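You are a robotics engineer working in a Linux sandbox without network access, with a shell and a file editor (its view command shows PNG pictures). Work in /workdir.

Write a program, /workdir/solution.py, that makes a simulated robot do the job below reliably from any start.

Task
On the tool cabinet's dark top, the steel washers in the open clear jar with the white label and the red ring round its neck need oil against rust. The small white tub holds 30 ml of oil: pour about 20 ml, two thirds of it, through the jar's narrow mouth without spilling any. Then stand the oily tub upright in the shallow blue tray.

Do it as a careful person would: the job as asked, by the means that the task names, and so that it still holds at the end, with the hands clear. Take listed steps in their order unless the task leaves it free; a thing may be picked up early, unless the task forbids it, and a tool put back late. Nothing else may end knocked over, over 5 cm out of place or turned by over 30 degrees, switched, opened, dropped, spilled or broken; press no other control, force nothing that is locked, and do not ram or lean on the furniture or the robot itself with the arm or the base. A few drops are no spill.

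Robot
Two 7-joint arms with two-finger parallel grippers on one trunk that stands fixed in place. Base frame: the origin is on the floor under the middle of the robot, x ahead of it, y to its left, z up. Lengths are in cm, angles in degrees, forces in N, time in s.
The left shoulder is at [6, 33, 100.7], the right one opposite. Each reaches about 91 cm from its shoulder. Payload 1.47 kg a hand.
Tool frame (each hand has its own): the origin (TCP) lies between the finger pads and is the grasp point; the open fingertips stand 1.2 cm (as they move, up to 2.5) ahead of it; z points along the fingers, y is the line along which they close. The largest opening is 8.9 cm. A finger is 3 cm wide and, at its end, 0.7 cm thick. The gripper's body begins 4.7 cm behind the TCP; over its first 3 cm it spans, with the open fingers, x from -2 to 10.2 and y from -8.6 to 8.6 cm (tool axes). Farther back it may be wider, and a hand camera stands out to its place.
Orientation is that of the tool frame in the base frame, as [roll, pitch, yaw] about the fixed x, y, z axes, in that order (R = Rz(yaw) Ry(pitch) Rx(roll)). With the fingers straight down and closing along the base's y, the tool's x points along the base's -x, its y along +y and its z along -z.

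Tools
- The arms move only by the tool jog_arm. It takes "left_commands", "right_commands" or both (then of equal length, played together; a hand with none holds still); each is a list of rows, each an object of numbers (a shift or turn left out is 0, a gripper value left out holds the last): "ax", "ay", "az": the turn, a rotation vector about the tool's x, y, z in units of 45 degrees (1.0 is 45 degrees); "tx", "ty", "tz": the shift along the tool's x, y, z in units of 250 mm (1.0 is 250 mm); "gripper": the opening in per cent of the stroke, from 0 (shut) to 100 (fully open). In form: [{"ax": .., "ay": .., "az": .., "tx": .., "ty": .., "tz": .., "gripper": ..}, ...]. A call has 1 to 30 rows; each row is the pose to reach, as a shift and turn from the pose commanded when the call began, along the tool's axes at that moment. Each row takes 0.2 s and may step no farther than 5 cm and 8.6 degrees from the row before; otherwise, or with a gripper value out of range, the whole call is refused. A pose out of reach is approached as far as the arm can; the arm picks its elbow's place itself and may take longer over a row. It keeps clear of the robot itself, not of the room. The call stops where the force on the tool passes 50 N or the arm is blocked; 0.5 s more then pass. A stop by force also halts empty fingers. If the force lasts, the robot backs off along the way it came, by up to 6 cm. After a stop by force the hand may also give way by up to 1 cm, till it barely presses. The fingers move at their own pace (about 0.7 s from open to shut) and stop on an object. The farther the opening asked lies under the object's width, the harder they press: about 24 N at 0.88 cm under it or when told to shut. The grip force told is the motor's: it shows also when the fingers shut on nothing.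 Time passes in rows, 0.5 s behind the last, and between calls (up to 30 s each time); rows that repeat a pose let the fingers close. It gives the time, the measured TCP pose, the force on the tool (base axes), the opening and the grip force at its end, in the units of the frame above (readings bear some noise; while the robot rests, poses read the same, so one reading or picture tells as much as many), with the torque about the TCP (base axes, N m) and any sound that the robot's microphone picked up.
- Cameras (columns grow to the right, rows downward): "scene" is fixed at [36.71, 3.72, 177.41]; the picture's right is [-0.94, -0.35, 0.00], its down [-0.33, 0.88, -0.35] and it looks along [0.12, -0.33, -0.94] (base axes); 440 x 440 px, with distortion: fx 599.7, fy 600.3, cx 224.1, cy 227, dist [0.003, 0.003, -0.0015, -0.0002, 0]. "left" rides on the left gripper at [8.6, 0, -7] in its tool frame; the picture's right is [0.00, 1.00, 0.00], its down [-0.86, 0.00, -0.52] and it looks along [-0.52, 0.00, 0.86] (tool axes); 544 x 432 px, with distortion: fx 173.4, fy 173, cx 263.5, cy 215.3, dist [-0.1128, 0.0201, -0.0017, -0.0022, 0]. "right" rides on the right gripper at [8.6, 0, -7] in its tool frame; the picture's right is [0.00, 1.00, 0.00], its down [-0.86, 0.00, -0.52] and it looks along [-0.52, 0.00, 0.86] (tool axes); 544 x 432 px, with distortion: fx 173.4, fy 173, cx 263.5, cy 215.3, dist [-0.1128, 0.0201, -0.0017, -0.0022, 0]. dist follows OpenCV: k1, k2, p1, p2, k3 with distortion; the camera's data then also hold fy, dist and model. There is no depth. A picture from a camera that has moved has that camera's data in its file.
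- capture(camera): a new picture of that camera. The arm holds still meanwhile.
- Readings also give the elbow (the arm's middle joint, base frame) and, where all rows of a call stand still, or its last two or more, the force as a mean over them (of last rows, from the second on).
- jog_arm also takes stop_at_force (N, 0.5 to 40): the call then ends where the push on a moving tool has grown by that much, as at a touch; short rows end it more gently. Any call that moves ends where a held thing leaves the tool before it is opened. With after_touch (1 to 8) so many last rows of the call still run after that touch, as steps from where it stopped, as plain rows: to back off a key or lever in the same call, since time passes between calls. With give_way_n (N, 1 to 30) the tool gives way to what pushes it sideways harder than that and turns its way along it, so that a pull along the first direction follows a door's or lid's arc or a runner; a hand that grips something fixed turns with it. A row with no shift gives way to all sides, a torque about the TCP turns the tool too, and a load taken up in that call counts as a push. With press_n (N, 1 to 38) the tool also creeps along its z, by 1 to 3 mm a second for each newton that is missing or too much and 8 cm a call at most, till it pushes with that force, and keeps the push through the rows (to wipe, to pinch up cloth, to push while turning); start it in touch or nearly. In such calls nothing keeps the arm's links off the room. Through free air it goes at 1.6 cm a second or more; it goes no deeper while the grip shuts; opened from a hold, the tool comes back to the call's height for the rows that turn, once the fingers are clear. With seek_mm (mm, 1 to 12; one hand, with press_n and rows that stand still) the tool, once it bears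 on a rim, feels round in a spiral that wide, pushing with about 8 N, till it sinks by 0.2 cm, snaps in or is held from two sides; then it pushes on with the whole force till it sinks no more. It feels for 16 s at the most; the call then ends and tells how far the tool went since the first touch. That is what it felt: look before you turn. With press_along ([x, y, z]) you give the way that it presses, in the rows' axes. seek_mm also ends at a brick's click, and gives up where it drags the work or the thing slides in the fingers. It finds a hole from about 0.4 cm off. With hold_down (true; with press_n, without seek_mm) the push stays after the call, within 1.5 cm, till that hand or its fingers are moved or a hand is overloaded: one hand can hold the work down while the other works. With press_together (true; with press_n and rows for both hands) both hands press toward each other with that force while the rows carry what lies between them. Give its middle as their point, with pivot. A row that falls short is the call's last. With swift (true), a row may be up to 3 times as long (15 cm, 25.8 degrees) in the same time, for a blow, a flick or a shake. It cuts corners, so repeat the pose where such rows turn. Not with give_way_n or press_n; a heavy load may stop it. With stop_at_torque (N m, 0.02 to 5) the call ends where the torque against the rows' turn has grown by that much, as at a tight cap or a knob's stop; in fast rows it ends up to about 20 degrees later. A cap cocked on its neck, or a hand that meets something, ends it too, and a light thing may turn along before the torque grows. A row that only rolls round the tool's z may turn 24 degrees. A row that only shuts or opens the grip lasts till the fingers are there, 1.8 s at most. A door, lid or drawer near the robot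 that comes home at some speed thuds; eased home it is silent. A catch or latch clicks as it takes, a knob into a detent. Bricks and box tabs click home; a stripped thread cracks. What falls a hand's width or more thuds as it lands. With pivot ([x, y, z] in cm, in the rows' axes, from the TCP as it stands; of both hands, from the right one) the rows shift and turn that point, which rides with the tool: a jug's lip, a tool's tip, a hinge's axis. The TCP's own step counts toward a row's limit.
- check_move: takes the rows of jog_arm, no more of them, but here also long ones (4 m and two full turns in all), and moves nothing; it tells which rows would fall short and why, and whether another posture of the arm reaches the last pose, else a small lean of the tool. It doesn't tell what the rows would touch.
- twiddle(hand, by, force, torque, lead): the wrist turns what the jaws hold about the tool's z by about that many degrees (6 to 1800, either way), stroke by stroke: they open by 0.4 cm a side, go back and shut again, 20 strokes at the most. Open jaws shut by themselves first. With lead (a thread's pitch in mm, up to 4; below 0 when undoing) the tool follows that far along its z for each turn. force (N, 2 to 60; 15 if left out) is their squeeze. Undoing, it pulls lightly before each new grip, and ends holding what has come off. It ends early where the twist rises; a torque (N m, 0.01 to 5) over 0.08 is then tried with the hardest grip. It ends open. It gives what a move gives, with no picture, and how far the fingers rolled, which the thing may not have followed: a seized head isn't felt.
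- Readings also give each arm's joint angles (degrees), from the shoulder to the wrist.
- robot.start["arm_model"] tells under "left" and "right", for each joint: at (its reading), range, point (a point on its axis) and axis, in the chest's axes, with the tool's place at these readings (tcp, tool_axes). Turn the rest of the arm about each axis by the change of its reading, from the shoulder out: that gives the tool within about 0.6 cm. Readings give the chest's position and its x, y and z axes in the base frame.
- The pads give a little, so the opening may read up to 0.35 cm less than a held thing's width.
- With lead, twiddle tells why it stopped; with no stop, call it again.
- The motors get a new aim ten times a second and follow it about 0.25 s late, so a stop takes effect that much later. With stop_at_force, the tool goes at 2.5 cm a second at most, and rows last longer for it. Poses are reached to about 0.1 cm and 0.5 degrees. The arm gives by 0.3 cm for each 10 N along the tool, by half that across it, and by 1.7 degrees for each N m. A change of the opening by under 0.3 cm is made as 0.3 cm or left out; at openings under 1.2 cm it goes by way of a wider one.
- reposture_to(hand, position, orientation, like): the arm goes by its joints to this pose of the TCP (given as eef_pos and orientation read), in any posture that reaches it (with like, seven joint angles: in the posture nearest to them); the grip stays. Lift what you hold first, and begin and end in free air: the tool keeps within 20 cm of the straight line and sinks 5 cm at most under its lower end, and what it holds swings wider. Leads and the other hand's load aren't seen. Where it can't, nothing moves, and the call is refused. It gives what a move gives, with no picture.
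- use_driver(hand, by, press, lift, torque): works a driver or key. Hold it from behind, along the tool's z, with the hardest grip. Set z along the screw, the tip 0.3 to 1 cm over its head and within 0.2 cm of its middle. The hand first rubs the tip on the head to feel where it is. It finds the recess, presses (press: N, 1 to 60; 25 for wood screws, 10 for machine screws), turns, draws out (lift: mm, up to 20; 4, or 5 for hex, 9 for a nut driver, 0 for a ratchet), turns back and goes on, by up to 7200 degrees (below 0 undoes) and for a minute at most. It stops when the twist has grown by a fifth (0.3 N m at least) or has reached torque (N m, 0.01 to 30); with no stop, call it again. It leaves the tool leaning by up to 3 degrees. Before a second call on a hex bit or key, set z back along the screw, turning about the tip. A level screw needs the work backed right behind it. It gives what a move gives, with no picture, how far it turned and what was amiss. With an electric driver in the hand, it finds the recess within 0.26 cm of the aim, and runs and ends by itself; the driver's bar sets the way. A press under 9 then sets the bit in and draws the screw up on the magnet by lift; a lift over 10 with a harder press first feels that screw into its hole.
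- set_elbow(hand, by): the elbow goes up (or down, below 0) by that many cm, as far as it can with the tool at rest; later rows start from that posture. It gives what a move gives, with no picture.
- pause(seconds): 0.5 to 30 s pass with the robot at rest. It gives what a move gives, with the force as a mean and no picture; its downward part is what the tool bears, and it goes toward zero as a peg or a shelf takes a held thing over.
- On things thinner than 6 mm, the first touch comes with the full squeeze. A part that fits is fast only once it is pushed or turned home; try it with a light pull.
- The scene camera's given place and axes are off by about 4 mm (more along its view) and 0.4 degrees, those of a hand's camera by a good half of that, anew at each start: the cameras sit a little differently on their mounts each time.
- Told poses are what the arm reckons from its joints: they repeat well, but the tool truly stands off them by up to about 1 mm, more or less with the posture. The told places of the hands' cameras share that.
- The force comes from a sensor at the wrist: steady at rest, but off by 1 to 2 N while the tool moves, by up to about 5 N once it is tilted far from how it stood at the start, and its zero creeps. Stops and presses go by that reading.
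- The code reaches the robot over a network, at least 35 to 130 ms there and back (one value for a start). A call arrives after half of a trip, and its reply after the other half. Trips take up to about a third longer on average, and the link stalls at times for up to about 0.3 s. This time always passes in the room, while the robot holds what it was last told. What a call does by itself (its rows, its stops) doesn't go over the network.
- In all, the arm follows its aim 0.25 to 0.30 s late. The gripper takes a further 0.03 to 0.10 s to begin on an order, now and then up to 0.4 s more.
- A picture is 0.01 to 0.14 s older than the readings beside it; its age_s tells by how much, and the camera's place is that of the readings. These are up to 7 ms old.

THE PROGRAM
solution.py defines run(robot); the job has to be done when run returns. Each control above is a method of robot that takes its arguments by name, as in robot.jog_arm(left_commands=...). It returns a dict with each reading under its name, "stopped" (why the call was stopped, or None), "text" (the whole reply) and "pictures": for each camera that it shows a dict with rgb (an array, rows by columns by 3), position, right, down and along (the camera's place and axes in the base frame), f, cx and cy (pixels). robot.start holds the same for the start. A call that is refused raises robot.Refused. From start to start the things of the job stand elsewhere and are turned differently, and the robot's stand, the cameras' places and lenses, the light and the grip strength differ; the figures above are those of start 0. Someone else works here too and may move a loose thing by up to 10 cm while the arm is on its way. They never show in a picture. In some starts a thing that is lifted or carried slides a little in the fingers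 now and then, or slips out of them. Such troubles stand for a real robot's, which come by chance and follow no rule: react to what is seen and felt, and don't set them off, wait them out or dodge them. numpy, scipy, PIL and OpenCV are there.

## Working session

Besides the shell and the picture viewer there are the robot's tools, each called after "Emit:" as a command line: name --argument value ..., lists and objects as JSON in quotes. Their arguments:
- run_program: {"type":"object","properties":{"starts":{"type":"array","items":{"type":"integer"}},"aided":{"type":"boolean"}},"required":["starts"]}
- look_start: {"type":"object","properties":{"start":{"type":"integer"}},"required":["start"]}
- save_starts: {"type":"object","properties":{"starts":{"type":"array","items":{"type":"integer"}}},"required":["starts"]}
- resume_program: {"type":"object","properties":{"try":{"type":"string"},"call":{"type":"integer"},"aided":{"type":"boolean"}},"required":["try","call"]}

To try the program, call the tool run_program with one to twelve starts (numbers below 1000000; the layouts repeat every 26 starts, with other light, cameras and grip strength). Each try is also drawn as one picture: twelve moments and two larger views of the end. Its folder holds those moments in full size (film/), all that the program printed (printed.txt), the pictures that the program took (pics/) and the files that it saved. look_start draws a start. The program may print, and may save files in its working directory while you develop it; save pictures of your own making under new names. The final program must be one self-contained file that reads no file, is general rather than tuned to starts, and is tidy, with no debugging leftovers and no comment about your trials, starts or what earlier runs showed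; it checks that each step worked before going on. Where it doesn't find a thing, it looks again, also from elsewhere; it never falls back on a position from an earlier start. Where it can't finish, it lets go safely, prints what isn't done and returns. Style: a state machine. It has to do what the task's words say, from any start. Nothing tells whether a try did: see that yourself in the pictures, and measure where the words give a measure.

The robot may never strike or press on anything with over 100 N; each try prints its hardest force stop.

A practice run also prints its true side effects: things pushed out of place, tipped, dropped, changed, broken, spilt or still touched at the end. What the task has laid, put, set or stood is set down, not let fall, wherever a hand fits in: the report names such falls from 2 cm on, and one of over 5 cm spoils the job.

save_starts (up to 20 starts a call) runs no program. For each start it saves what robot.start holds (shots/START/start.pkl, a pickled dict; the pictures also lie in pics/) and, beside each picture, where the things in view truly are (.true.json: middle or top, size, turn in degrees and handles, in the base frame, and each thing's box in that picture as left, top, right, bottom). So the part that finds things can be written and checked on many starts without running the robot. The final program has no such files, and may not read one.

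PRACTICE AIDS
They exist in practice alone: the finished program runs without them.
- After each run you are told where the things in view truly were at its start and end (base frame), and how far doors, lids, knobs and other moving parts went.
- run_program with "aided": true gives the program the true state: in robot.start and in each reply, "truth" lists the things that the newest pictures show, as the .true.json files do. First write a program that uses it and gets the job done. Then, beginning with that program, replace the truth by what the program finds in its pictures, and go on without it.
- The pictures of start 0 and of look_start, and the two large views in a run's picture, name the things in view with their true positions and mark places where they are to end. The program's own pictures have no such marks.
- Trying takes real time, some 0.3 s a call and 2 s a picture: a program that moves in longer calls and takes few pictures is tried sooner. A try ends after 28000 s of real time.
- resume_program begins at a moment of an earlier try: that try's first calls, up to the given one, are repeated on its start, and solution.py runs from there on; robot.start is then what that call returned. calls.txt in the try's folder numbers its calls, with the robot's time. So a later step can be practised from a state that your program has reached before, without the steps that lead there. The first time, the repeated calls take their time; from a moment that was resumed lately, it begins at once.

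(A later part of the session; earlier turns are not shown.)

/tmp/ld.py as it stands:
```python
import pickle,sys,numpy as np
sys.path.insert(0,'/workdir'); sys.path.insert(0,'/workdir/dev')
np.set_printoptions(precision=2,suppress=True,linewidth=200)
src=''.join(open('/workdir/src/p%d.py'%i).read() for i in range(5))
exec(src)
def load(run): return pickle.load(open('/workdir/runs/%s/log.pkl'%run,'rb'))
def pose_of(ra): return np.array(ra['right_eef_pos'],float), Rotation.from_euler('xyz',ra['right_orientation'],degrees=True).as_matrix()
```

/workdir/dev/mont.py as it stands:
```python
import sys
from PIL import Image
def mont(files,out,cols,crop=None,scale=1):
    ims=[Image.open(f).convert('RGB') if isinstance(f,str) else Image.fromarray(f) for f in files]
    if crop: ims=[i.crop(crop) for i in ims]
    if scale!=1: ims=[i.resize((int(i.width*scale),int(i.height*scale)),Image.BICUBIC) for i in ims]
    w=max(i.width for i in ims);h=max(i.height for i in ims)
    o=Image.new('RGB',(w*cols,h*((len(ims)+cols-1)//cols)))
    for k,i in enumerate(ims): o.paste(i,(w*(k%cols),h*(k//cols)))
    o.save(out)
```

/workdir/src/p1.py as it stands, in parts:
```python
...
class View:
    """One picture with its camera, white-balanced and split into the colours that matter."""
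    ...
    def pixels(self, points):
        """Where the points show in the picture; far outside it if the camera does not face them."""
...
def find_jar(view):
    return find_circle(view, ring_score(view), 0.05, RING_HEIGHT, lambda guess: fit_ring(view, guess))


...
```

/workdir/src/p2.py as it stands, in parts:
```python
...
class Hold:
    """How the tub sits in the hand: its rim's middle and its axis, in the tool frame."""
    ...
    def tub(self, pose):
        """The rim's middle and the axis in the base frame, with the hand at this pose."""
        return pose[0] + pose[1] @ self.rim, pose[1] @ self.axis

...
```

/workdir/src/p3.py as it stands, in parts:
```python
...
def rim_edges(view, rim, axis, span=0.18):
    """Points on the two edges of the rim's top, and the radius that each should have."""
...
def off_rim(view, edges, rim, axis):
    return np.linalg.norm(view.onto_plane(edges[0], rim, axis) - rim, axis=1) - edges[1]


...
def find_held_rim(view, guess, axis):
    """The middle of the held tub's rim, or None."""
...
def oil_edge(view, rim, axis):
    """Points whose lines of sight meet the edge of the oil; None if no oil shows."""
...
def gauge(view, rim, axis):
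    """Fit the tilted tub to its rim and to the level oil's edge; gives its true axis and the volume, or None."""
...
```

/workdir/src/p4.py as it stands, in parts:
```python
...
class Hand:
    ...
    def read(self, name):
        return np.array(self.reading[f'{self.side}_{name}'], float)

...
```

Emit:
run_program --starts '[1,2,4,5,6,7,8,11,13,15,17,18]' --aided true

```text
start 1: the program ran to its end; ended at 102 s after 50 calls; force stops 0; side effects: washer tub tipped; spilled 12 ml or g; spilled 12 ml, and the words allow no drop; washer tub is still touched; something was spilt; picture: runs/021_start1/film.png
truly, at the start (base frame, cm): tub middle [62.9, -37.1, 87.2], turned 133.0 degrees; washer jar middle [55.8, -9.3, 89.6], turned -77.0 degrees; parts tray middle [69.1, -21.0, 85.9], turned -90.0 degrees; washer middle [54.7, -9.0, 85.5], turned -77.0 degrees; washer middle [56.6, -8.5, 85.5], turned -77.0 degrees; jar lid middle [66.0, -3.0, 85.7], turned -90.0 degrees
truly, at the end (base frame, cm): tub middle [56.3, -23.4, 100.0], turned 40.0 degrees; washer jar middle [55.8, -9.3, 89.6], turned -77.0 degrees; parts tray middle [69.1, -21.0, 85.9], turned -90.0 degrees; spray bottle middle [75.1, -39.0, 98.5], turned -70.0 degrees; jar lid middle [66.0, -3.0, 85.7], turned -90.0 degrees; top tool cabinet drawer middle [63.8, -15.0, 75.3], slid to 0.0 (shut 0.0, open 37.5); sponge middle [82.1, -27.0, 86.6]; supply amps knob middle [78.8, 3.9, 91.0], turned to -45.0 degrees (shut -45.0, open 45.0); second tool cabinet drawer middle [63.8, -15.0, 64.4], slid to 0.0 (shut 0.0, open 37.5); supply volts knob middle [78.8, 10.1, 91.0], turned to -45.0 degrees (shut -45.0, open 45.0); bench power supply cord middle [94.8, -9.0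, 89.4]; bench power supply middle [86.9, 7.0, 92.3], turned -90.0 degrees; supply power switch middle [79.7, 11.8, 87.5], turned to -14.0 degrees (shut -14.0, open 14.0)
truly, parts that move: spray bottle trigger turns from 0 (shut) to 20 (open) degrees: -0 at the start, -0 to -0 on the way, -0 at the end; top tool cabinet drawer slides from 0 (shut) to 375 (open) mm: 0 at the start, 0 to 0 on the way, 0 at the end; supply amps knob turns from -45 (shut) to 45 (open) degrees: -45 at the start, -45 to -45 on the way, -45 at the end; supply volts knob turns from -45 (shut) to 45 (open) degrees: -45 at the start, -45 to -45 on the way, -45 at the end; supply power switch turns from -14 (shut) to 14 (open) degrees: -14 at the start, -14 to -14 on the way, -14 at the end; second tool cabinet drawer slides from 0 (shut) to 375 (open) mm: 0 at the start, 0 to 0 on the way, 0 at the end; third tool cabinet drawer slides from 0 (shut) to 375 (open) mm: 0 at the start, 0 to 0 on the way, 0 at the end
tilt 58
fill 32.7 left None axis [ 0.7  -0.01 -0.71]
survey reach grasp lift search carry aim shot

start 2: the program ran to its end; ended at 105 s after 51 calls; force stops 0; side effects: washer tub tipped; spilled 13 ml or g; spilled 13 ml, and the words allow no drop; washer tub is still touched; something was spilt; picture: runs/021_start2/film.png
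truly, at the start (base frame, cm): tub middle [67.0, -36.1, 87.2], turned 8.0 degrees; washer jar middle [57.0, -2.3, 89.6], turned 83.0 degrees; parts tray middle [76.5, -15.1, 85.9], turned -23.0 degrees
truly, at the end (base frame, cm): tub middle [55.9, -19.0, 100.2], turned 27.0 degrees; washer jar middle [57.0, -2.3, 89.6], turned 83.0 degrees; parts tray middle [76.5, -15.1, 85.9], turned -23.0 degrees; top tool cabinet drawer middle [63.8, -10.0, 75.3], slid to 0.0 (shut 0.0, open 37.5); jar lid middle [66.0, 2.0, 85.7], turned -90.0 degrees; spray bottle middle [85.3, -34.0, 98.5], turned -70.0 degrees; supply amps knob middle [78.8, 8.9, 91.0], turned to -45.0 degrees (shut -45.0, open 45.0); second tool cabinet drawer middle [63.8, -10.0, 64.4], slid to 0.0 (shut 0.0, open 37.5); sponge middle [92.4, -22.0, 86.6]; bench power supply plug middle [97.5, -7.0, 103.0], turned -90.0 degrees; supply volts knob middle [78.8, 15.1, 91.0], turned to -45.0 degrees (shut -45.0, open 45.0); bench power supply cord middle [94.8, -4.0, 89.4]
truly, parts that move: spray bottle trigger turns from 0 (shut) to 20 (open) degrees: -0 at the start, -0 to -0 on the way, -0 at the end; top tool cabinet drawer slides from 0 (shut) to 375 (open) mm: 0 at the start, 0 to 0 on the way, 0 at the end; supply amps knob turns from -45 (shut) to 45 (open) degrees: -45 at the start, -45 to -45 on the way, -45 at the end; supply volts knob turns from -45 (shut) to 45 (open) degrees: -45 at the start, -45 to -45 on the way, -45 at the end; supply power switch turns from -14 (shut) to 14 (open) degrees: -14 at the start, -14 to -14 on the way, -14 at the end; second tool cabinet drawer slides from 0 (shut) to 375 (open) mm: 0 at the start, 0 to 0 on the way, 0 at the end; third tool cabinet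 drawer slides from 0 (shut) to 375 (open) mm: 0 at the start, 0 to 0 on the way, 0 at the end
tilt 58
fill 29.8 left 10.9 axis [ 0.71  0.   -0.71]
survey reach grasp lift search carry aim shot

start 4: the program ran to its end; ended at 108 s after 49 calls; force stops 0; side effects: washer tub tipped; spilled 11 ml or g; spilled 11 ml, and the words allow no drop; washer tub is still touched; something was spilt; picture: runs/021_start4/film.png
truly, at the start (base frame, cm): tub middle [67.5, -35.5, 87.2], turned 93.0 degrees; washer jar middle [61.0, -7.5, 89.6], turned 101.0 degrees; parts tray middle [74.2, -14.5, 85.9], turned -5.0 degrees; washer middle [60.1, -8.3, 85.5], turned 101.0 degrees; washer middle [60.8, -6.4, 85.5], turned 101.0 degrees; washer middle [62.1, -7.9, 85.5], turned 101.0 degrees
truly, at the end (base frame, cm): tub middle [62.0, -20.8, 100.3], turned 14.0 degrees; washer jar middle [61.0, -7.5, 89.6], turned 101.0 degrees; parts tray middle [74.2, -14.5, 85.9], turned -5.0 degrees; spray bottle middle [80.8, -34.0, 98.5], turned -70.0 degrees; top tool cabinet drawer middle [68.8, -10.0, 75.3], slid to 0.0 (shut 0.0, open 37.5); sponge middle [87.8, -22.0, 86.6]; jar lid middle [71.0, 2.0, 85.7], turned -90.0 degrees; second tool cabinet drawer middle [68.8, -10.0, 64.4], slid to 0.0 (shut 0.0, open 37.5); supply amps knob middle [83.8, 8.9, 91.0], turned to -45.0 degrees (shut -45.0, open 45.0); bench power supply cord middle [99.8, -4.0, 89.4]; supply volts knob middle [83.8, 15.1, 91.0], turned to -45.0 degrees (shut -45.0, open 45.0)
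truly, parts that move: spray bottle trigger turns from 0 (shut) to 20 (open) degrees: -0 at the start, -0 to -0 on the way, -0 at the end; top tool cabinet drawer slides from 0 (shut) to 375 (open) mm: 0 at the start, 0 to 0 on the way, 0 at the end; supply amps knob turns from -45 (shut) to 45 (open) degrees: -45 at the start, -45 to -45 on the way, -45 at the end; supply volts knob turns from -45 (shut) to 45 (open) degrees: -45 at the start, -45 to -45 on the way, -45 at the end; second tool cabinet drawer slides from 0 (shut) to 375 (open) mm: 0 at the start, 0 to 0 on the way, 0 at the end; third tool cabinet drawer slides from 0 (shut) to 375 (open) mm: 0 at the start, 0 to 0 on the way, 0 at the end; supply power switch turns from -14 (shut) to 14 (open) degrees: -14 at the start, -14 to -14 on the way, -14 at the end
tilt 60
fill 30.8 left 10.1 axis [ 0.7   0.   -0.71]
survey reach grasp lift search carry aim shot

start 5: the program ran to its end; ended at 102 s after 49 calls; force stops 0; side effects: washer tub tipped; spilled 22 ml or g; spilled 22 ml, and the words allow no drop; washer tub is still touched; something was spilt; picture: runs/021_start5/film.png
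truly, at the start (base frame, cm): tub middle [64.0, -36.0, 87.2], turned 18.0 degrees; washer jar middle [60.3, -20.4, 89.6], turned 16.0 degrees; parts tray middle [77.6, -25.3, 85.9], turned 1.0 degrees; washer middle [59.5, -19.6, 85.5], turned 16.0 degrees; washer middle [60.0, -21.5, 85.5], turned 16.0 degrees; jar lid middle [71.0, -3.0, 85.7], turned -90.0 degrees
truly, at the end (base frame, cm): tub middle [61.0, -36.2, 100.1], turned 132.0 degrees; washer jar middle [60.3, -20.4, 89.6], turned 16.0 degrees; parts tray middle [77.6, -25.3, 85.9], turned 1.0 degrees; spray bottle middle [83.1, -39.0, 98.5], turned -70.0 degrees; sponge middle [90.1, -27.0, 86.6]; top tool cabinet drawer middle [68.8, -15.0, 75.3], slid to 0.0 (shut 0.0, open 37.5); jar lid middle [71.0, -3.0, 85.7], turned -90.0 degrees; second tool cabinet drawer middle [68.8, -15.0, 64.4], slid to 0.0 (shut 0.0, open 37.5)
truly, parts that move: spray bottle trigger turns from 0 (shut) to 20 (open) degrees: -0 at the start, -0 to -0 on the way, -0 at the end; top tool cabinet drawer slides from 0 (shut) to 375 (open) mm: 0 at the start, 0 to 0 on the way, 0 at the end; supply amps knob turns from -45 (shut) to 45 (open) degrees: -45 at the start, -45 to -45 on the way, -45 at the end; supply volts knob turns from -45 (shut) to 45 (open) degrees: -45 at the start, -45 to -45 on the way, -45 at the end; supply power switch turns from -14 (shut) to 14 (open) degrees: -14 at the start, -14 to -14 on the way, -14 at the end; second tool cabinet drawer slides from 0 (shut) to 375 (open) mm: 0 at the start, 0 to 0 on the way, 0 at the end; third tool cabinet drawer slides from 0 (shut) to 375 (open) mm: 0 at the start, 0 to 0 on the way, 0 at the end
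tilt 53
fill 30.6 left 23.3 axis [ 0.71 -0.   -0.71]
survey reach grasp lift search carry aim shot

start 6: the program ran to its end; ended at 104 s after 50 calls; force stops 0; side effects: washer tub tipped; spilled 12 ml or g; spilled 12 ml, and the words allow no drop; washer tub is still touched; something was spilt; picture: runs/021_start6/film.png
truly, at the start (base frame, cm): tub middle [55.7, -43.0, 87.2], turned -141.0 degrees; washer jar middle [55.5, -17.9, 89.6], turned 143.0 degrees; parts tray middle [70.1, -18.5, 85.9], turned 52.0 degrees; washer middle [54.6, -17.2, 85.5], turned 143.0 degrees; washer middle [56.6, -17.5, 85.5], turned 143.0 degrees; washer middle [55.4, -19.0, 85.5], turned 143.0 degrees; spray bottle trigger middle [75.5, -35.5, 107.5], turned to -0.0 degrees (shut 0.0, open 20.0)
truly, at the end (base frame, cm): tub middle [57.0, -33.2, 100.3], turned -17.0 degrees; washer jar middle [55.5, -17.9, 89.6], turned 143.0 degrees; parts tray middle [70.1, -18.5, 85.9], turned 52.0 degrees; spray bottle trigger middle [75.5, -35.5, 107.5], turned to -0.0 degrees (shut 0.0, open 20.0); spray bottle middle [76.7, -39.0, 98.5], turned -70.0 degrees; sponge middle [83.8, -27.0, 86.6]; top tool cabinet drawer middle [63.8, -15.0, 75.3], slid to 0.0 (shut 0.0, open 37.5); jar lid middle [66.0, -3.0, 85.7], turned -90.0 degrees; second tool cabinet drawer middle [63.8, -15.0, 64.4], slid to 0.0 (shut 0.0, open 37.5); supply amps knob middle [78.8, 3.9, 91.0], turned to -45.0 degrees (shut -45.0, open 45.0)
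truly, parts that move: spray bottle trigger turns from 0 (shut) to 20 (open) degrees: -0 at the start, -0 to -0 on the way, -0 at the end; top tool cabinet drawer slides from 0 (shut) to 375 (open) mm: 0 at the start, 0 to 0 on the way, 0 at the end; supply amps knob turns from -45 (shut) to 45 (open) degrees: -45 at the start, -45 to -45 on the way, -45 at the end; supply volts knob turns from -45 (shut) to 45 (open) degrees: -45 at the start, -45 to -45 on the way, -45 at the end; supply power switch turns from -14 (shut) to 14 (open) degrees: -14 at the start, -14 to -14 on the way, -14 at the end; second tool cabinet drawer slides from 0 (shut) to 375 (open) mm: 0 at the start, 0 to 0 on the way, 0 at the end
tilt 58
fill 29.4 left 11.1 axis [ 0.71  0.   -0.71]
survey reach grasp lift search carry aim shot

start 7: the program ran to its end; ended at 103 s after 50 calls; force stops 0; side effects: washer tub tipped; spilled 14 ml or g; spilled 14 ml, and the words allow no drop; washer tub is still touched; something was spilt; picture: runs/021_start7/film.png
truly, at the start (base frame, cm): tub middle [61.7, -22.9, 87.2], turned -108.0 degrees; washer jar middle [62.2, -12.2, 89.6], turned -160.0 degrees; parts tray middle [74.6, -22.1, 85.9], turned -103.0 degrees; washer middle [61.1, -12.6, 85.5], turned -160.0 degrees
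truly, at the end (base frame, cm): tub middle [62.8, -29.1, 100.1], turned 4.0 degrees; washer jar middle [62.2, -12.2, 89.6], turned -160.0 degrees; parts tray middle [74.6, -22.1, 85.9], turned -103.0 degrees; spray bottle trigger middle [80.7, -35.5, 107.5], turned to -0.0 degrees (shut 0.0, open 20.0); spray bottle middle [81.9, -39.0, 98.5], turned -70.0 degrees; top tool cabinet drawer middle [68.8, -15.0, 75.3], slid to 0.0 (shut 0.0, open 37.5); jar lid middle [71.0, -3.0, 85.7], turned -90.0 degrees; sponge middle [88.9, -27.0, 86.6]; second tool cabinet drawer middle [68.8, -15.0, 64.4], slid to 0.0 (shut 0.0, open 37.5); supply amps knob middle [83.8, 3.9, 91.0], turned to -45.0 degrees (shut -45.0, open 45.0); bench power supply cord middle [99.8, -9.0, 89.4]; supply volts knob middle [83.8, 10.1, 91.0], turned to -45.0 degrees (shut -45.0, open 45.0)
truly, parts that move: top tool cabinet drawer slides from 0 (shut) to 375 (open) mm: 0 at the start, 0 to 0 on the way, 0 at the end; spray bottle trigger turns from 0 (shut) to 20 (open) degrees: -0 at the start, -0 to -0 on the way, -0 at the end; supply amps knob turns from -45 (shut) to 45 (open) degrees: -45 at the start, -45 to -45 on the way, -45 at the end; supply volts knob turns from -45 (shut) to 45 (open) degrees: -45 at the start, -45 to -45 on the way, -45 at the end; supply power switch turns from -14 (shut) to 14 (open) degrees: -14 at the start, -14 to -14 on the way, -14 at the end; second tool cabinet drawer slides from 0 (shut) to 375 (open) mm: 0 at the start, 0 to 0 on the way, 0 at the end; third tool cabinet drawer slides from 0 (shut) to 375 (open) mm: 0 at the start, 0 to 0 on the way, 0 at the end
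tilt 58
fill 29.9 left 12.9 axis [ 0.71  0.   -0.71]
survey reach grasp lift search carry aim shot

start 8: the program ran to its end; ended at 101 s after 50 calls; force stops 0; side effects: washer tub tipped; spilled 8 ml or g; spilled 8 ml, and the words allow no drop; washer tub is still touched; something was spilt; picture: runs/021_start8/film.png
truly, at the start (base frame, cm): tub middle [52.3, -29.3, 87.2], turned 16.0 degrees; washer jar middle [52.6, -3.4, 89.6], turned -90.0 degrees; parts tray middle [65.8, -16.9, 85.9], turned -98.0 degrees; washer middle [51.6, -2.8, 85.5], turned -90.0 degrees; washer middle [53.6, -2.8, 85.5], turned -90.0 degrees; washer middle [52.6, -4.6, 85.5], turned -90.0 degrees; jar lid middle [61.0, 2.0, 85.7], turned -90.0 degrees; supply amps knob middle [73.8, 8.9, 91.0], turned to -45.0 degrees (shut -45.0, open 45.0); spray bottle trigger middle [69.0, -30.5, 107.5], turned to -0.0 degrees (shut 0.0, open 20.0); supply volts knob middle [73.8, 15.1, 91.0], turned to -45.0 degrees (shut -45.0, open 45.0); supply power switch middle [74.7, 16.8, 87.5], turned to -14.0 degrees (shut -14.0, open 14.0); bench power supply middle [81.9, 12.0, 92.3], turned -90.0 degrees
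truly, at the end (base frame, cm): tub middle [51.5, -19.1, 100.1], turned 1.0 degrees; washer jar middle [52.6, -3.4, 89.6], turned -90.0 degrees; parts tray middle [65.8, -16.9, 85.9], turned -98.0 degrees; spray bottle trigger middle [69.0, -30.5, 107.5], turned to -0.0 degrees (shut 0.0, open 20.0); spray bottle middle [70.2, -34.0, 98.5], turned -70.0 degrees; top tool cabinet drawer middle [58.8, -10.0, 75.3], slid to 0.0 (shut 0.0, open 37.5); jar lid middle [61.0, 2.0, 85.7], turned -90.0 degrees; sponge middle [77.2, -22.0, 86.6]; supply amps knob middle [73.8, 8.9, 91.0], turned to -45.0 degrees (shut -45.0, open 45.0); second tool cabinet drawer middle [58.8, -10.0, 64.4], slid to 0.0 (shut 0.0, open 37.5); bench power supply plug middle [92.5, -7.0, 103.0], turned -90.0 degrees; bench power supply cord middle [89.8, -4.0, 89.4]; supply volts knob middle [73.8, 15.1, 91.0], turned to -45.0 degrees (shut -45.0, open 45.0)
truly, parts that move: supply amps knob turns from -45 (shut) to 45 (open) degrees: -45 at the start, -45 to -45 on the way, -45 at the end; spray bottle trigger turns from 0 (shut) to 20 (open) degrees: -0 at the start, -0 to -0 on the way, -0 at the end; supply volts knob turns from -45 (shut) to 45 (open) degrees: -45 at the start, -45 to -45 on the way, -45 at the end; supply power switch turns from -14 (shut) to 14 (open) degrees: -14 at the start, -14 to -14 on the way, -14 at the end; top tool cabinet drawer slides from 0 (shut) to 375 (open) mm: 0 at the start, 0 to 0 on the way, 0 at the end; second tool cabinet drawer slides from 0 (shut) to 375 (open) mm: 0 at the start, 0 to 0 on the way, 0 at the end; third tool cabinet drawer slides from 0 (shut) to 375 (open) mm: 0 at the start, 0 to 0 on the way, 0 at the end
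tilt 65
fill 29.4 left 6.8 axis [ 0.71 -0.   -0.71]
survey reach grasp lift search carry aim shot

start 11: the program ran to its end; ended at 97 s after 49 calls; force stops 0; side effects: washer tub tipped; spilled 11 ml or g; spilled 11 ml, and the words allow no drop; washer tub is still touched; something was spilt; picture: runs/021_start11/film.png
truly, at the start (base frame, cm): tub middle [61.1, -41.2, 87.2], turned 169.0 degrees; washer jar middle [52.5, -14.1, 89.6], turned -6.0 degrees; parts tray middle [69.6, -17.5, 85.9], turned 105.0 degrees
truly, at the end (base frame, cm): tub middle [50.5, -24.7, 100.2], turned -141.0 degrees; washer jar middle [52.5, -14.1, 89.6], turned -6.0 degrees; parts tray middle [69.6, -17.5, 85.9], turned 105.0 degrees; top tool cabinet drawer middle [58.8, -15.0, 75.3], slid to 0.0 (shut 0.0, open 37.5); jar lid middle [61.0, -3.0, 85.7], turned -90.0 degrees; spray bottle trigger middle [79.9, -35.5, 107.5], turned to -0.0 degrees (shut 0.0, open 20.0); spray bottle middle [81.1, -39.0, 98.5], turned -70.0 degrees; sponge middle [86.3, -27.1, 86.6]; second tool cabinet drawer middle [58.8, -15.0, 64.4], slid to 0.0 (shut 0.0, open 37.5); supply amps knob middle [73.8, 3.9, 91.0], turned to -45.0 degrees (shut -45.0, open 45.0); bench power supply plug middle [92.5, -12.0, 103.0], turned -90.0 degrees; bench power supply cord middle [89.8, -9.0, 89.4]; supply volts knob middle [73.8, 10.1, 91.0], turned to -45.0 degrees (shut -45.0, open 45.0)
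truly, parts that move: spray bottle trigger turns from 0 (shut) to 20 (open) degrees: -0 at the start, -0 to -0 on the way, -0 at the end; top tool cabinet drawer slides from 0 (shut) to 375 (open) mm: 0 at the start, 0 to 0 on the way, 0 at the end; supply amps knob turns from -45 (shut) to 45 (open) degrees: -45 at the start, -45 to -45 on the way, -45 at the end; supply volts knob turns from -45 (shut) to 45 (open) degrees: -45 at the start, -45 to -45 on the way, -45 at the end; supply power switch turns from -14 (shut) to 14 (open) degrees: -14 at the start, -14 to -14 on the way, -14 at the end; second tool cabinet drawer slides from 0 (shut) to 375 (open) mm: 0 at the start, 0 to 0 on the way, 0 at the end; third tool cabinet drawer slides from 0 (shut) to 375 (open) mm: 0 at the start, 0 to 0 on the way, 0 at the end
tilt 60
fill 30.3 left 10.0 axis [ 0.72 -0.   -0.69]
survey reach grasp lift search carry aim shot

start 13: the program ran to its end; ended at 102 s after 53 calls; force stops 0; side effects: washer tub tipped; spilled 19 ml or g; spilled 19 ml, and the words allow no drop; washer tub is still touched; something was spilt; picture: runs/021_start13/film.png
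truly, at the start (base frame, cm): tub middle [69.1, -30.2, 87.2], turned -106.0 degrees; washer jar middle [65.2, -19.6, 89.6], turned 22.0 degrees; parts tray middle [81.9, -13.4, 85.9], turned 90.0 degrees
truly, at the end (base frame, cm): tub middle [55.3, -31.2, 100.1], turned -51.0 degrees; washer jar middle [65.2, -19.6, 89.6], turned 22.0 degrees; parts tray middle [81.9, -13.4, 85.9], turned 90.0 degrees; spray bottle trigger middle [85.1, -30.5, 107.5], turned to -0.0 degrees (shut 0.0, open 20.0); spray bottle middle [86.3, -34.0, 98.5], turned -70.0 degrees; top tool cabinet drawer middle [63.8, -10.0, 75.3], slid to 0.0 (shut 0.0, open 37.5); jar lid middle [66.0, 2.0, 85.7], turned -90.0 degrees; sponge middle [91.4, -23.6, 86.6]; second tool cabinet drawer middle [63.8, -10.0, 64.4], slid to 0.0 (shut 0.0, open 37.5)
truly, parts that move: spray bottle trigger turns from 0 (shut) to 20 (open) degrees: -0 at the start, -0 to -0 on the way, -0 at the end; top tool cabinet drawer slides from 0 (shut) to 375 (open) mm: 0 at the start, 0 to 0 on the way, 0 at the end; supply amps knob turns from -45 (shut) to 45 (open) degrees: -45 at the start, -45 to -45 on the way, -45 at the end; supply volts knob turns from -45 (shut) to 45 (open) degrees: -45 at the start, -45 to -45 on the way, -45 at the end; supply power switch turns from -14 (shut) to 14 (open) degrees: -14 at the start, -14 to -14 on the way, -14 at the end; second tool cabinet drawer slides from 0 (shut) to 375 (open) mm: 0 at the start, 0 to 0 on the way, 0 at the end; third tool cabinet drawer slides from 0 (shut) to 375 (open) mm: 0 at the start, 0 to 0 on the way, 0 at the end
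tilt 53
fill 30.0 left 19.3 axis [ 0.71  0.   -0.71]
survey reach grasp lift search carry aim shot

start 15: the program ran to its end; ended at 195 s after 105 calls; force stops 0; side effects: washer tub tipped; spilled 12 ml or g; spilled 12 ml, and the words allow no drop; washer tub is still touched; something was spilt; picture: runs/021_start15/film.png
truly, at the start (base frame, cm): tub middle [55.8, -21.9, 87.2], turned 1.0 degrees; washer jar middle [59.6, 11.1, 89.6], turned 119.0 degrees; parts tray middle [78.1, -5.6, 85.9], turned -115.0 degrees; washer middle [59.0, 12.1, 85.5], turned 119.0 degrees
truly, at the end (base frame, cm): tub middle [56.3, -25.6, 100.3], turned 1.0 degrees; washer jar middle [59.6, 11.1, 89.6], turned 119.0 degrees; parts tray middle [78.1, -5.6, 85.9], turned -115.0 degrees; top tool cabinet drawer middle [63.8, -10.0, 75.3], slid to 0.0 (shut 0.0, open 37.5); spray bottle middle [85.5, -34.0, 98.5], turned -70.0 degrees; jar lid middle [66.0, 2.0, 85.7], turned -90.0 degrees; sponge middle [92.6, -22.0, 86.6]; second tool cabinet drawer middle [63.8, -10.0, 64.4], slid to 0.0 (shut 0.0, open 37.5); supply amps knob middle [78.8, 8.9, 91.0], turned to -45.0 degrees (shut -45.0, open 45.0); bench power supply plug middle [97.5, -7.0, 103.0], turned -90.0 degrees; bench power supply cord middle [94.8, -4.0, 89.4]
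truly, parts that move: top tool cabinet drawer slides from 0 (shut) to 375 (open) mm: 0 at the start, 0 to 0 on the way, 0 at the end; supply amps knob turns from -45 (shut) to 45 (open) degrees: -45 at the start, -45 to -45 on the way, -45 at the end; spray bottle trigger turns from 0 (shut) to 20 (open) degrees: -0 at the start, -0 to -0 on the way, -0 at the end; supply volts knob turns from -45 (shut) to 45 (open) degrees: -45 at the start, -45 to -45 on the way, -45 at the end; supply power switch turns from -14 (shut) to 14 (open) degrees: -14 at the start, -14 to -14 on the way, -14 at the end; second tool cabinet drawer slides from 0 (shut) to 375 (open) mm: 0 at the start, 0 to 0 on the way, 0 at the end; third tool cabinet drawer slides from 0 (shut) to 375 (open) mm: 0 at the start, 0 to 0 on the way, 0 at the end; alcohol pot lid turns from 0 (shut) to 120 (open) degrees: -0 at the start, -0 to -0 on the way, -0 at the end
tilt 58
fill 29.6 left 11.4 axis [ 0.71  0.01 -0.7 ]
survey reach grasp lift search carry search carry search carry search carry search carry search carry search carry search carry aim shot

start 17: the program ran to its end; ended at 108 s after 53 calls; force stops 0; side effects: washer tub tipped; spilled 13 ml or g; spilled 13 ml, and the words allow no drop; washer tub is still touched; something was spilt; picture: runs/021_start17/film.png
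truly, at the start (base frame, cm): tub middle [57.9, -43.1, 87.2], turned 132.0 degrees; washer jar middle [52.6, -5.7, 89.6], turned -13.0 degrees; parts tray middle [77.3, -11.3, 85.9], turned -78.0 degrees; washer middle [52.3, -4.6, 85.5], turned -13.0 degrees; washer middle [51.8, -6.5, 85.5], turned -13.0 degrees; spray bottle trigger middle [72.2, -35.5, 107.5], turned to -0.0 degrees (shut 0.0, open 20.0); jar lid middle [61.0, -3.0, 85.7], turned -90.0 degrees; spray bottle middle [73.4, -39.0, 98.5], turned -70.0 degrees; supply amps knob middle [73.8, 3.9, 91.0], turned to -45.0 degrees (shut -45.0, open 45.0); supply volts knob middle [73.8, 10.1, 91.0], turned to -45.0 degrees (shut -45.0, open 45.0)
truly, at the end (base frame, cm): tub middle [51.8, -25.5, 100.0], turned -71.0 degrees; washer jar middle [52.6, -5.7, 89.6], turned -13.0 degrees; parts tray middle [77.3, -11.3, 85.9], turned -78.0 degrees; spray bottle trigger middle [72.2, -35.5, 107.5], turned to -0.0 degrees (shut 0.0, open 20.0); jar lid middle [61.0, -3.0, 85.7], turned -90.0 degrees; top tool cabinet drawer middle [58.8, -15.0, 75.3], slid to 0.0 (shut 0.0, open 37.5); spray bottle middle [73.4, -39.0, 98.5], turned -70.0 degrees; sponge middle [80.4, -27.0, 86.6]; supply amps knob middle [73.8, 3.9, 91.0], turned to -45.0 degrees (shut -45.0, open 45.0); second tool cabinet drawer middle [58.8, -15.0, 64.4], slid to 0.0 (shut 0.0, open 37.5); supply volts knob middle [73.8, 10.1, 91.0], turned to -45.0 degrees (shut -45.0, open 45.0); bench power supply plug middle [92.5, -12.0, 103.0], turned -90.0 degrees; bench power supply cord middle [89.8, -9.0, 89.4]; supply power switch middle [74.7, 11.8, 87.5], turned to -14.0 degrees (shut -14.0, open 14.0); bench power supply middle [81.9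, 7.0, 92.3], turned -90.0 degrees
truly, parts that move: spray bottle trigger turns from 0 (shut) to 20 (open) degrees: -0 at the start, -0 to -0 on the way, -0 at the end; supply amps knob turns from -45 (shut) to 45 (open) degrees: -45 at the start, -45 to -45 on the way, -45 at the end; supply volts knob turns from -45 (shut) to 45 (open) degrees: -45 at the start, -45 to -45 on the way, -45 at the end; top tool cabinet drawer slides from 0 (shut) to 375 (open) mm: 0 at the start, 0 to 0 on the way, 0 at the end; supply power switch turns from -14 (shut) to 14 (open) degrees: -14 at the start, -14 to -14 on the way, -14 at the end; second tool cabinet drawer slides from 0 (shut) to 375 (open) mm: 0 at the start, 0 to 0 on the way, 0 at the end
tilt 58
fill 28.8 left 12.1 axis [ 0.65  0.09 -0.75]
survey reach grasp lift search carry aim shot

start 18: the program ran to its end; ended at 95 s after 49 calls; force stops 0; side effects: washer tub tipped; spilled 17 ml or g; spilled 17 ml, and the words allow no drop; washer tub is still touched; something was spilt; picture: runs/021_start18/film.png
truly, at the start (base frame, cm): tub middle [63.7, -23.0, 87.2], turned -77.0 degrees; washer jar middle [61.8, -9.3, 89.6], turned 168.0 degrees; parts tray middle [86.4, -8.2, 85.9], turned -16.0 degrees; washer middle [60.7, -9.1, 85.5], turned 168.0 degrees; washer middle [62.6, -8.5, 85.5], turned 168.0 degrees; washer middle [62.1, -10.4, 85.5], turned 168.0 degrees
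truly, at the end (base frame, cm): tub middle [62.0, -18.9, 99.9], turned -167.0 degrees; washer jar middle [61.8, -9.3, 89.6], turned 168.0 degrees; parts tray middle [86.4, -8.2, 85.9], turned -16.0 degrees; spray bottle trigger middle [85.7, -33.3, 107.5], turned to -0.0 degrees (shut 0.0, open 20.0); top tool cabinet drawer middle [68.8, -10.0, 75.3], slid to 0.0 (shut 0.0, open 37.5); jar lid middle [71.0, 2.0, 85.7], turned -90.0 degrees; spray bottle middle [87.0, -36.7, 98.5], turned -70.0 degrees; sponge middle [94.0, -24.9, 86.6]; supply amps knob middle [83.8, 8.9, 91.0], turned to -45.0 degrees (shut -45.0, open 45.0); second tool cabinet drawer middle [68.8, -10.0, 64.4], slid to 0.0 (shut 0.0, open 37.5); bench power supply plug middle [102.5, -7.0, 103.0], turned -90.0 degrees; bench power supply cord middle [99.8, -4.0, 89.4]; supply volts knob middle [83.8, 15.1, 91.0], turned to -45.0 degrees (shut -45.0, open 45.0); bench power supply middle [91.9, 12.0, 92.3], turned -90.0 degrees
truly, parts that move: spray bottle trigger turns from 0 (shut) to 20 (open) degrees: -0 at the start, -0 to -0 on the way, -0 at the end; top tool cabinet drawer slides from 0 (shut) to 375 (open) mm: 0 at the start, 0 to 0 on the way, 0 at the end; supply amps knob turns from -45 (shut) to 45 (open) degrees: -45 at the start, -45 to -45 on the way, -45 at the end; supply volts knob turns from -45 (shut) to 45 (open) degrees: -45 at the start, -45 to -45 on the way, -45 at the end; second tool cabinet drawer slides from 0 (shut) to 375 (open) mm: 0 at the start, 0 to 0 on the way, 0 at the end; third tool cabinet drawer slides from 0 (shut) to 375 (open) mm: 0 at the start, 0 to 0 on the way, 0 at the end; supply power switch turns from -14 (shut) to 14 (open) degrees: -14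 at the start, -14 to -14 on the way, -14 at the end
tilt 53
fill 29.7 left 17.2 axis [ 0.71 -0.   -0.7 ]
survey reach grasp lift search carry aim shot
```

```bash
cd /workdir; cat > /tmp/b1.py <<'E'
exec(open('/tmp/ld.py').read())
import glob,os
from mont import mont
for r in sorted(glob.glob('/workdir/runs/021_*')):
    r=os.path.basename(r); L=load(r); s=r[4:]
    for e in L:
        if e['cam']=='right' and e['hold'] and e['tag'] in ('aim','held','back','up','c33','c0','carry'):
            t=[x for x in e['truth'] if x['name']=='tub'][0]
            p,R=pose_of(e['ra']); rim,ax=Hold(*e['hold']).tub((p,R)); v=View(e['pic'])
            s+=' | %s g%.2f t%d'%(e['tag'],e['ra']['right_finger_gap'],t['tilt'])
            if t['tilt']>20:
                c=find_held_rim(v,rim,ax); g=c is not None and gauge(v,c,ax)
                s+=' (%.1f V%.1f)'%(np.degrees(np.arccos(g[0][2])),g[1]) if g else ' (none %s)'%(c is not None)
    print(s if 'start15' not in r else s[-300:])
L=load('021_start1'); ims=[np.clip(e['pic']['rgb']*1.5,0,255).astype(np.uint8) for e in L if e['tag'] in('aim','held','back')][-3:]
L=load('021_start15'); ims+=[e['pic']['rgb'] for e in L if e['tag'] in('carry',)][:2]+[e['pic']['rgb'] for e in L if e['tag'] in('aim',)][:1]
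for e in L:
    if e['tag'] in('carry','search') and e['cam']: print(e['tag'],e['cam'],e['jar'],find_jar(View(e['pic'])))
mont(ims,'/tmp/m.png',3,(143,110,383,350),2.2)
E
python /tmp/b1.py
```

```text
start1 | carry g6.87 t0 | aim g6.87 t33 (32.4 V32.7) | held g6.87 t58 (none True) | back g6.87 t33 (none True) | up g6.87 t1 | c0 g6.87 t1 | c33 g6.87 t33 (37.5 V10.5)
start11 | carry g6.80 t1 | aim g6.80 t33 (35.1 V30.3) | held g6.80 t59 (none True) | back g6.80 t32 (33.9 V10.0) | up g6.80 t1 | c0 g6.80 t1 | c33 g6.80 t31 (34.5 V9.6)
start13 | carry g6.83 t0 | aim g6.79 t33 (31.8 V30.0) | aim g6.79 t33 (33.8 V30.0) | held g6.79 t53 (56.4 V19.4) | back g6.79 t33 (38.8 V19.3) | up g6.79 t0 | c0 g6.79 t0 | c33 g6.79 t33 (35.8 V19.3)
start15 | carry g6.83 t0 | carry g6.83 t0 | carry g6.83 t0 | carry g6.83 t0 | carry g6.83 t1 | carry g6.83 t0 | carry g6.83 t0 | carry g6.83 t1 | aim g6.83 t33 (33.5 V29.6) | held g6.83 t58 (63.5 V10.5) | back g6.83 t33 (35.9 V11.4) | up g6.83 t1 | c0 g6.83 t1 | c33 g6.83 t32 (35.1 V11.6)
start17 | carry g6.64 t2 | aim g6.59 t29 (29.2 V28.9) | aim g6.59 t33 (33.0 V28.8) | held g6.59 t58 (61.9 V11.4) | back g6.59 t33 (34.7 V12.1) | up g6.59 t2 | c0 g6.53 t7 | c33 g6.53 t30 (33.8 V12.7)
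start18 | carry g6.76 t0 | aim g6.76 t33 (33.7 V29.7) | held g6.76 t54 (49.0 V16.3) | back g6.76 t33 (34.3 V17.2) | up g6.76 t0 | c0 g6.76 t0 | c33 g6.76 t33 (36.6 V16.6)
start2 | carry g6.69 t0 | aim g6.69 t33 (33.5 V29.8) | held g6.69 t58 (none True) | back g6.69 t32 (33.0 V10.9) | up g6.69 t0 | c0 g6.69 t1 | c33 g6.69 t33 (37.0 V12.7)
start4 | carry g6.93 t1 | aim g6.93 t32 (31.7 V30.8) | held g6.93 t59 (none True) | back g6.93 t32 (35.4 V10.1) | up g6.93 t1 | c0 g6.93 t1 | c33 g6.93 t32 (36.0 V10.1)
start5 | carry g6.95 t1 | aim g6.95 t33 (33.4 V30.6) | held g6.92 t50 (52.2 V23.5) | back g6.92 t30 (32.4 V23.3) | up g6.92 t3 | c0 g6.85 t5 | c33 g6.85 t27 (30.8 V24.3)
start6 | carry g6.95 t0 | aim g6.95 t33 (33.6 V29.4) | held g6.95 t58 (64.2 V10.0) | back g6.95 t33 (36.7 V11.1) | up g6.95 t0 | c0 g6.92 t3 | c33 g6.92 t31 (35.0 V11.4)
start7 | carry g6.92 t0 | aim g6.92 t33 (33.3 V29.9) | held g6.92 t56 (61.3 V12.8) | back g6.92 t32 (35.2 V12.9) | up g6.92 t2 | c0 g6.92 t1 | c33 g6.92 t31 (36.6 V13.9)
start8 | carry g6.95 t0 | aim g6.95 t33 (32.6 V29.4) | held g6.95 t65 (none True) | back g6.95 t33 (36.8 V6.8) | up g6.95 t0 | c0 g6.95 t0 | c33 g6.95 t33 (36.3 V6.3)
search right [58.98 10.88 85.  ] [59.83 11.44 85.  ]
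search scene [58.98 10.88 85.  ] [58.98 10.88 85.  ]
carry right [59.83 11.44 85.  ] None
search right [59.83 11.44 85.  ] None
search scene [59.83 11.44 85.  ] None
search right [59.83 11.44 85.  ] [59.77 11.57 85.  ]
search scene [59.83 11.44 85.  ] [58.98 10.89 85.  ]
carry right [59.77 11.57 85.  ] None
search right [59.77 11.57 85.  ] None
search scene [59.77 11.57 85.  ] None
search right [59.77 11.57 85.  ] [59.75 11.58 85.  ]
search scene [59.77 11.57 85.  ] [58.98 10.89 85.  ]
carry right [59.75 11.58 85.  ] None
search right [59.75 11.58 85.  ] None
search scene [59.75 11.58 85.  ] None
search right [59.75 11.58 85.  ] [59.76 11.61 85.  ]
search scene [59.75 11.58 85.  ] [58.99 10.88 85.  ]
carry right [59.76 11.61 85.  ] None
search right [59.76 11.61 85.  ] None
search scene [59.76 11.61 85.  ] None
search right [59.76 11.61 85.  ] [59.75 11.58 85.  ]
search scene [59.76 11.61 85.  ] [58.98 10.88 85.  ]
carry right [59.75 11.58 85.  ] None
search right [59.75 11.58 85.  ] None
search scene [59.75 11.58 85.  ] None
search right [59.75 11.58 85.  ] [59.77 11.63 85.  ]
search scene [59.75 11.58 85.  ] [58.98 10.89 85.  ]
carry right [59.77 11.63 85.  ] None
search right [59.77 11.63 85.  ] None
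search scene [59.77 11.63 85.  ] None
search right [59.77 11.63 85.  ] [59.77 11.63 85.  ]
search scene [59.77 11.63 85.  ] [58.98 10.89 85.  ]
carry right [59.77 11.63 85.  ] None
search right [59.77 11.63 85.  ] None
search scene [59.77 11.63 85.  ] None
search right [59.77 11.63 85.  ] [59.74 11.57 85.  ]
search scene [59.77 11.63 85.  ] [58.98 10.89 85.  ]
carry right [59.74 11.57 85.  ] [59.37 11.48 85.  ]
```

View /tmp/m.png

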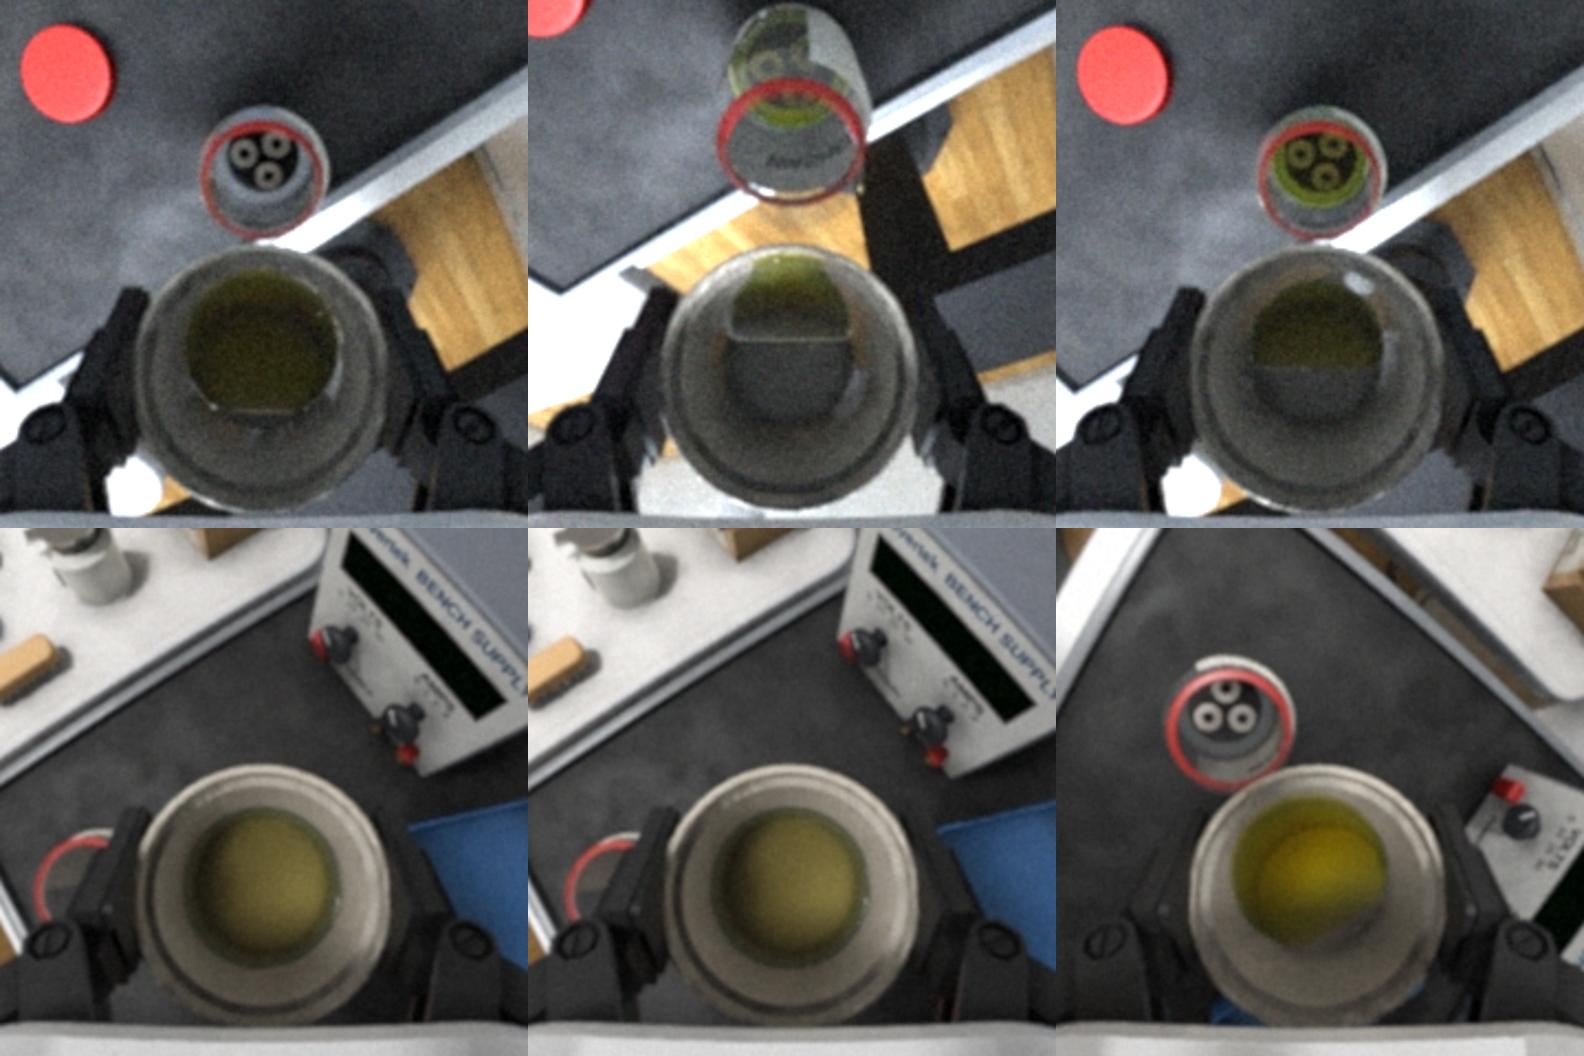

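```bash
cd /workdir; cat > /tmp/b2.py <<'E'
exec(open('/tmp/ld.py').read())
from mont import mont
ims=[]
for r,tag in [x.split(':') for x in sys.argv[1:]]:
    L=load(r); e=[e for e in L if e['tag']==tag and e['cam']=='right'][-1]; v=View(e['pic']); p,R=pose_of(e['ra'])
    rim,ax=Hold(*e['hold']).tub((p,R)); c=find_held_rim(v,rim,ax); E=rim_edges(v,c,ax); o=off_rim(v,E,c,ax); print(R.T@(c-p),e['hold'][0],(abs(o)<.08).sum(),gauge(v,c,ax))
    im=cv2.resize(np.clip(e['pic']['rgb']*2.5,0,255).astype(np.uint8)[200:340,193:333],None,fx=4,fy=4,interpolation=cv2.INTER_CUBIC)
    for u,rr,oo in zip((v.pixels(E[0])-[193,200]+.5)*4-.5,E[1],o): cv2.circle(im,tuple(np.round(u).astype(int).tolist()),2 if abs(oo)<.06 else 1,(255,0,0) if rr>3.3 else (0,255,0),-1)
    for u in (v.pixels(oil_edge(v,c,ax))-[193,200]+.5)*4-.5: cv2.circle(im,tuple(np.round(u).astype(int).tolist()),2,(0,255,255),-1)
    ims.append(im)
mont(ims,'/tmp/m.png',3)
E
python /tmp/b2.py 021_start1:aim 021_start1:back 021_start1:c33
```

```text
[ 0.61 -0.2  -0.52] [ 0.54 -0.1  -0.48] 87 (array([ 0.45, -0.29,  0.84]), np.float64(32.698656989085784))
[ 0.62 -0.19 -0.49] [ 0.61 -0.2  -0.52] 86 None
[ 0.5  -0.25 -0.47] [ 0.55 -0.15 -0.49] 77 (array([ 0.17, -0.58,  0.79]), np.float64(10.47667145748435))
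```

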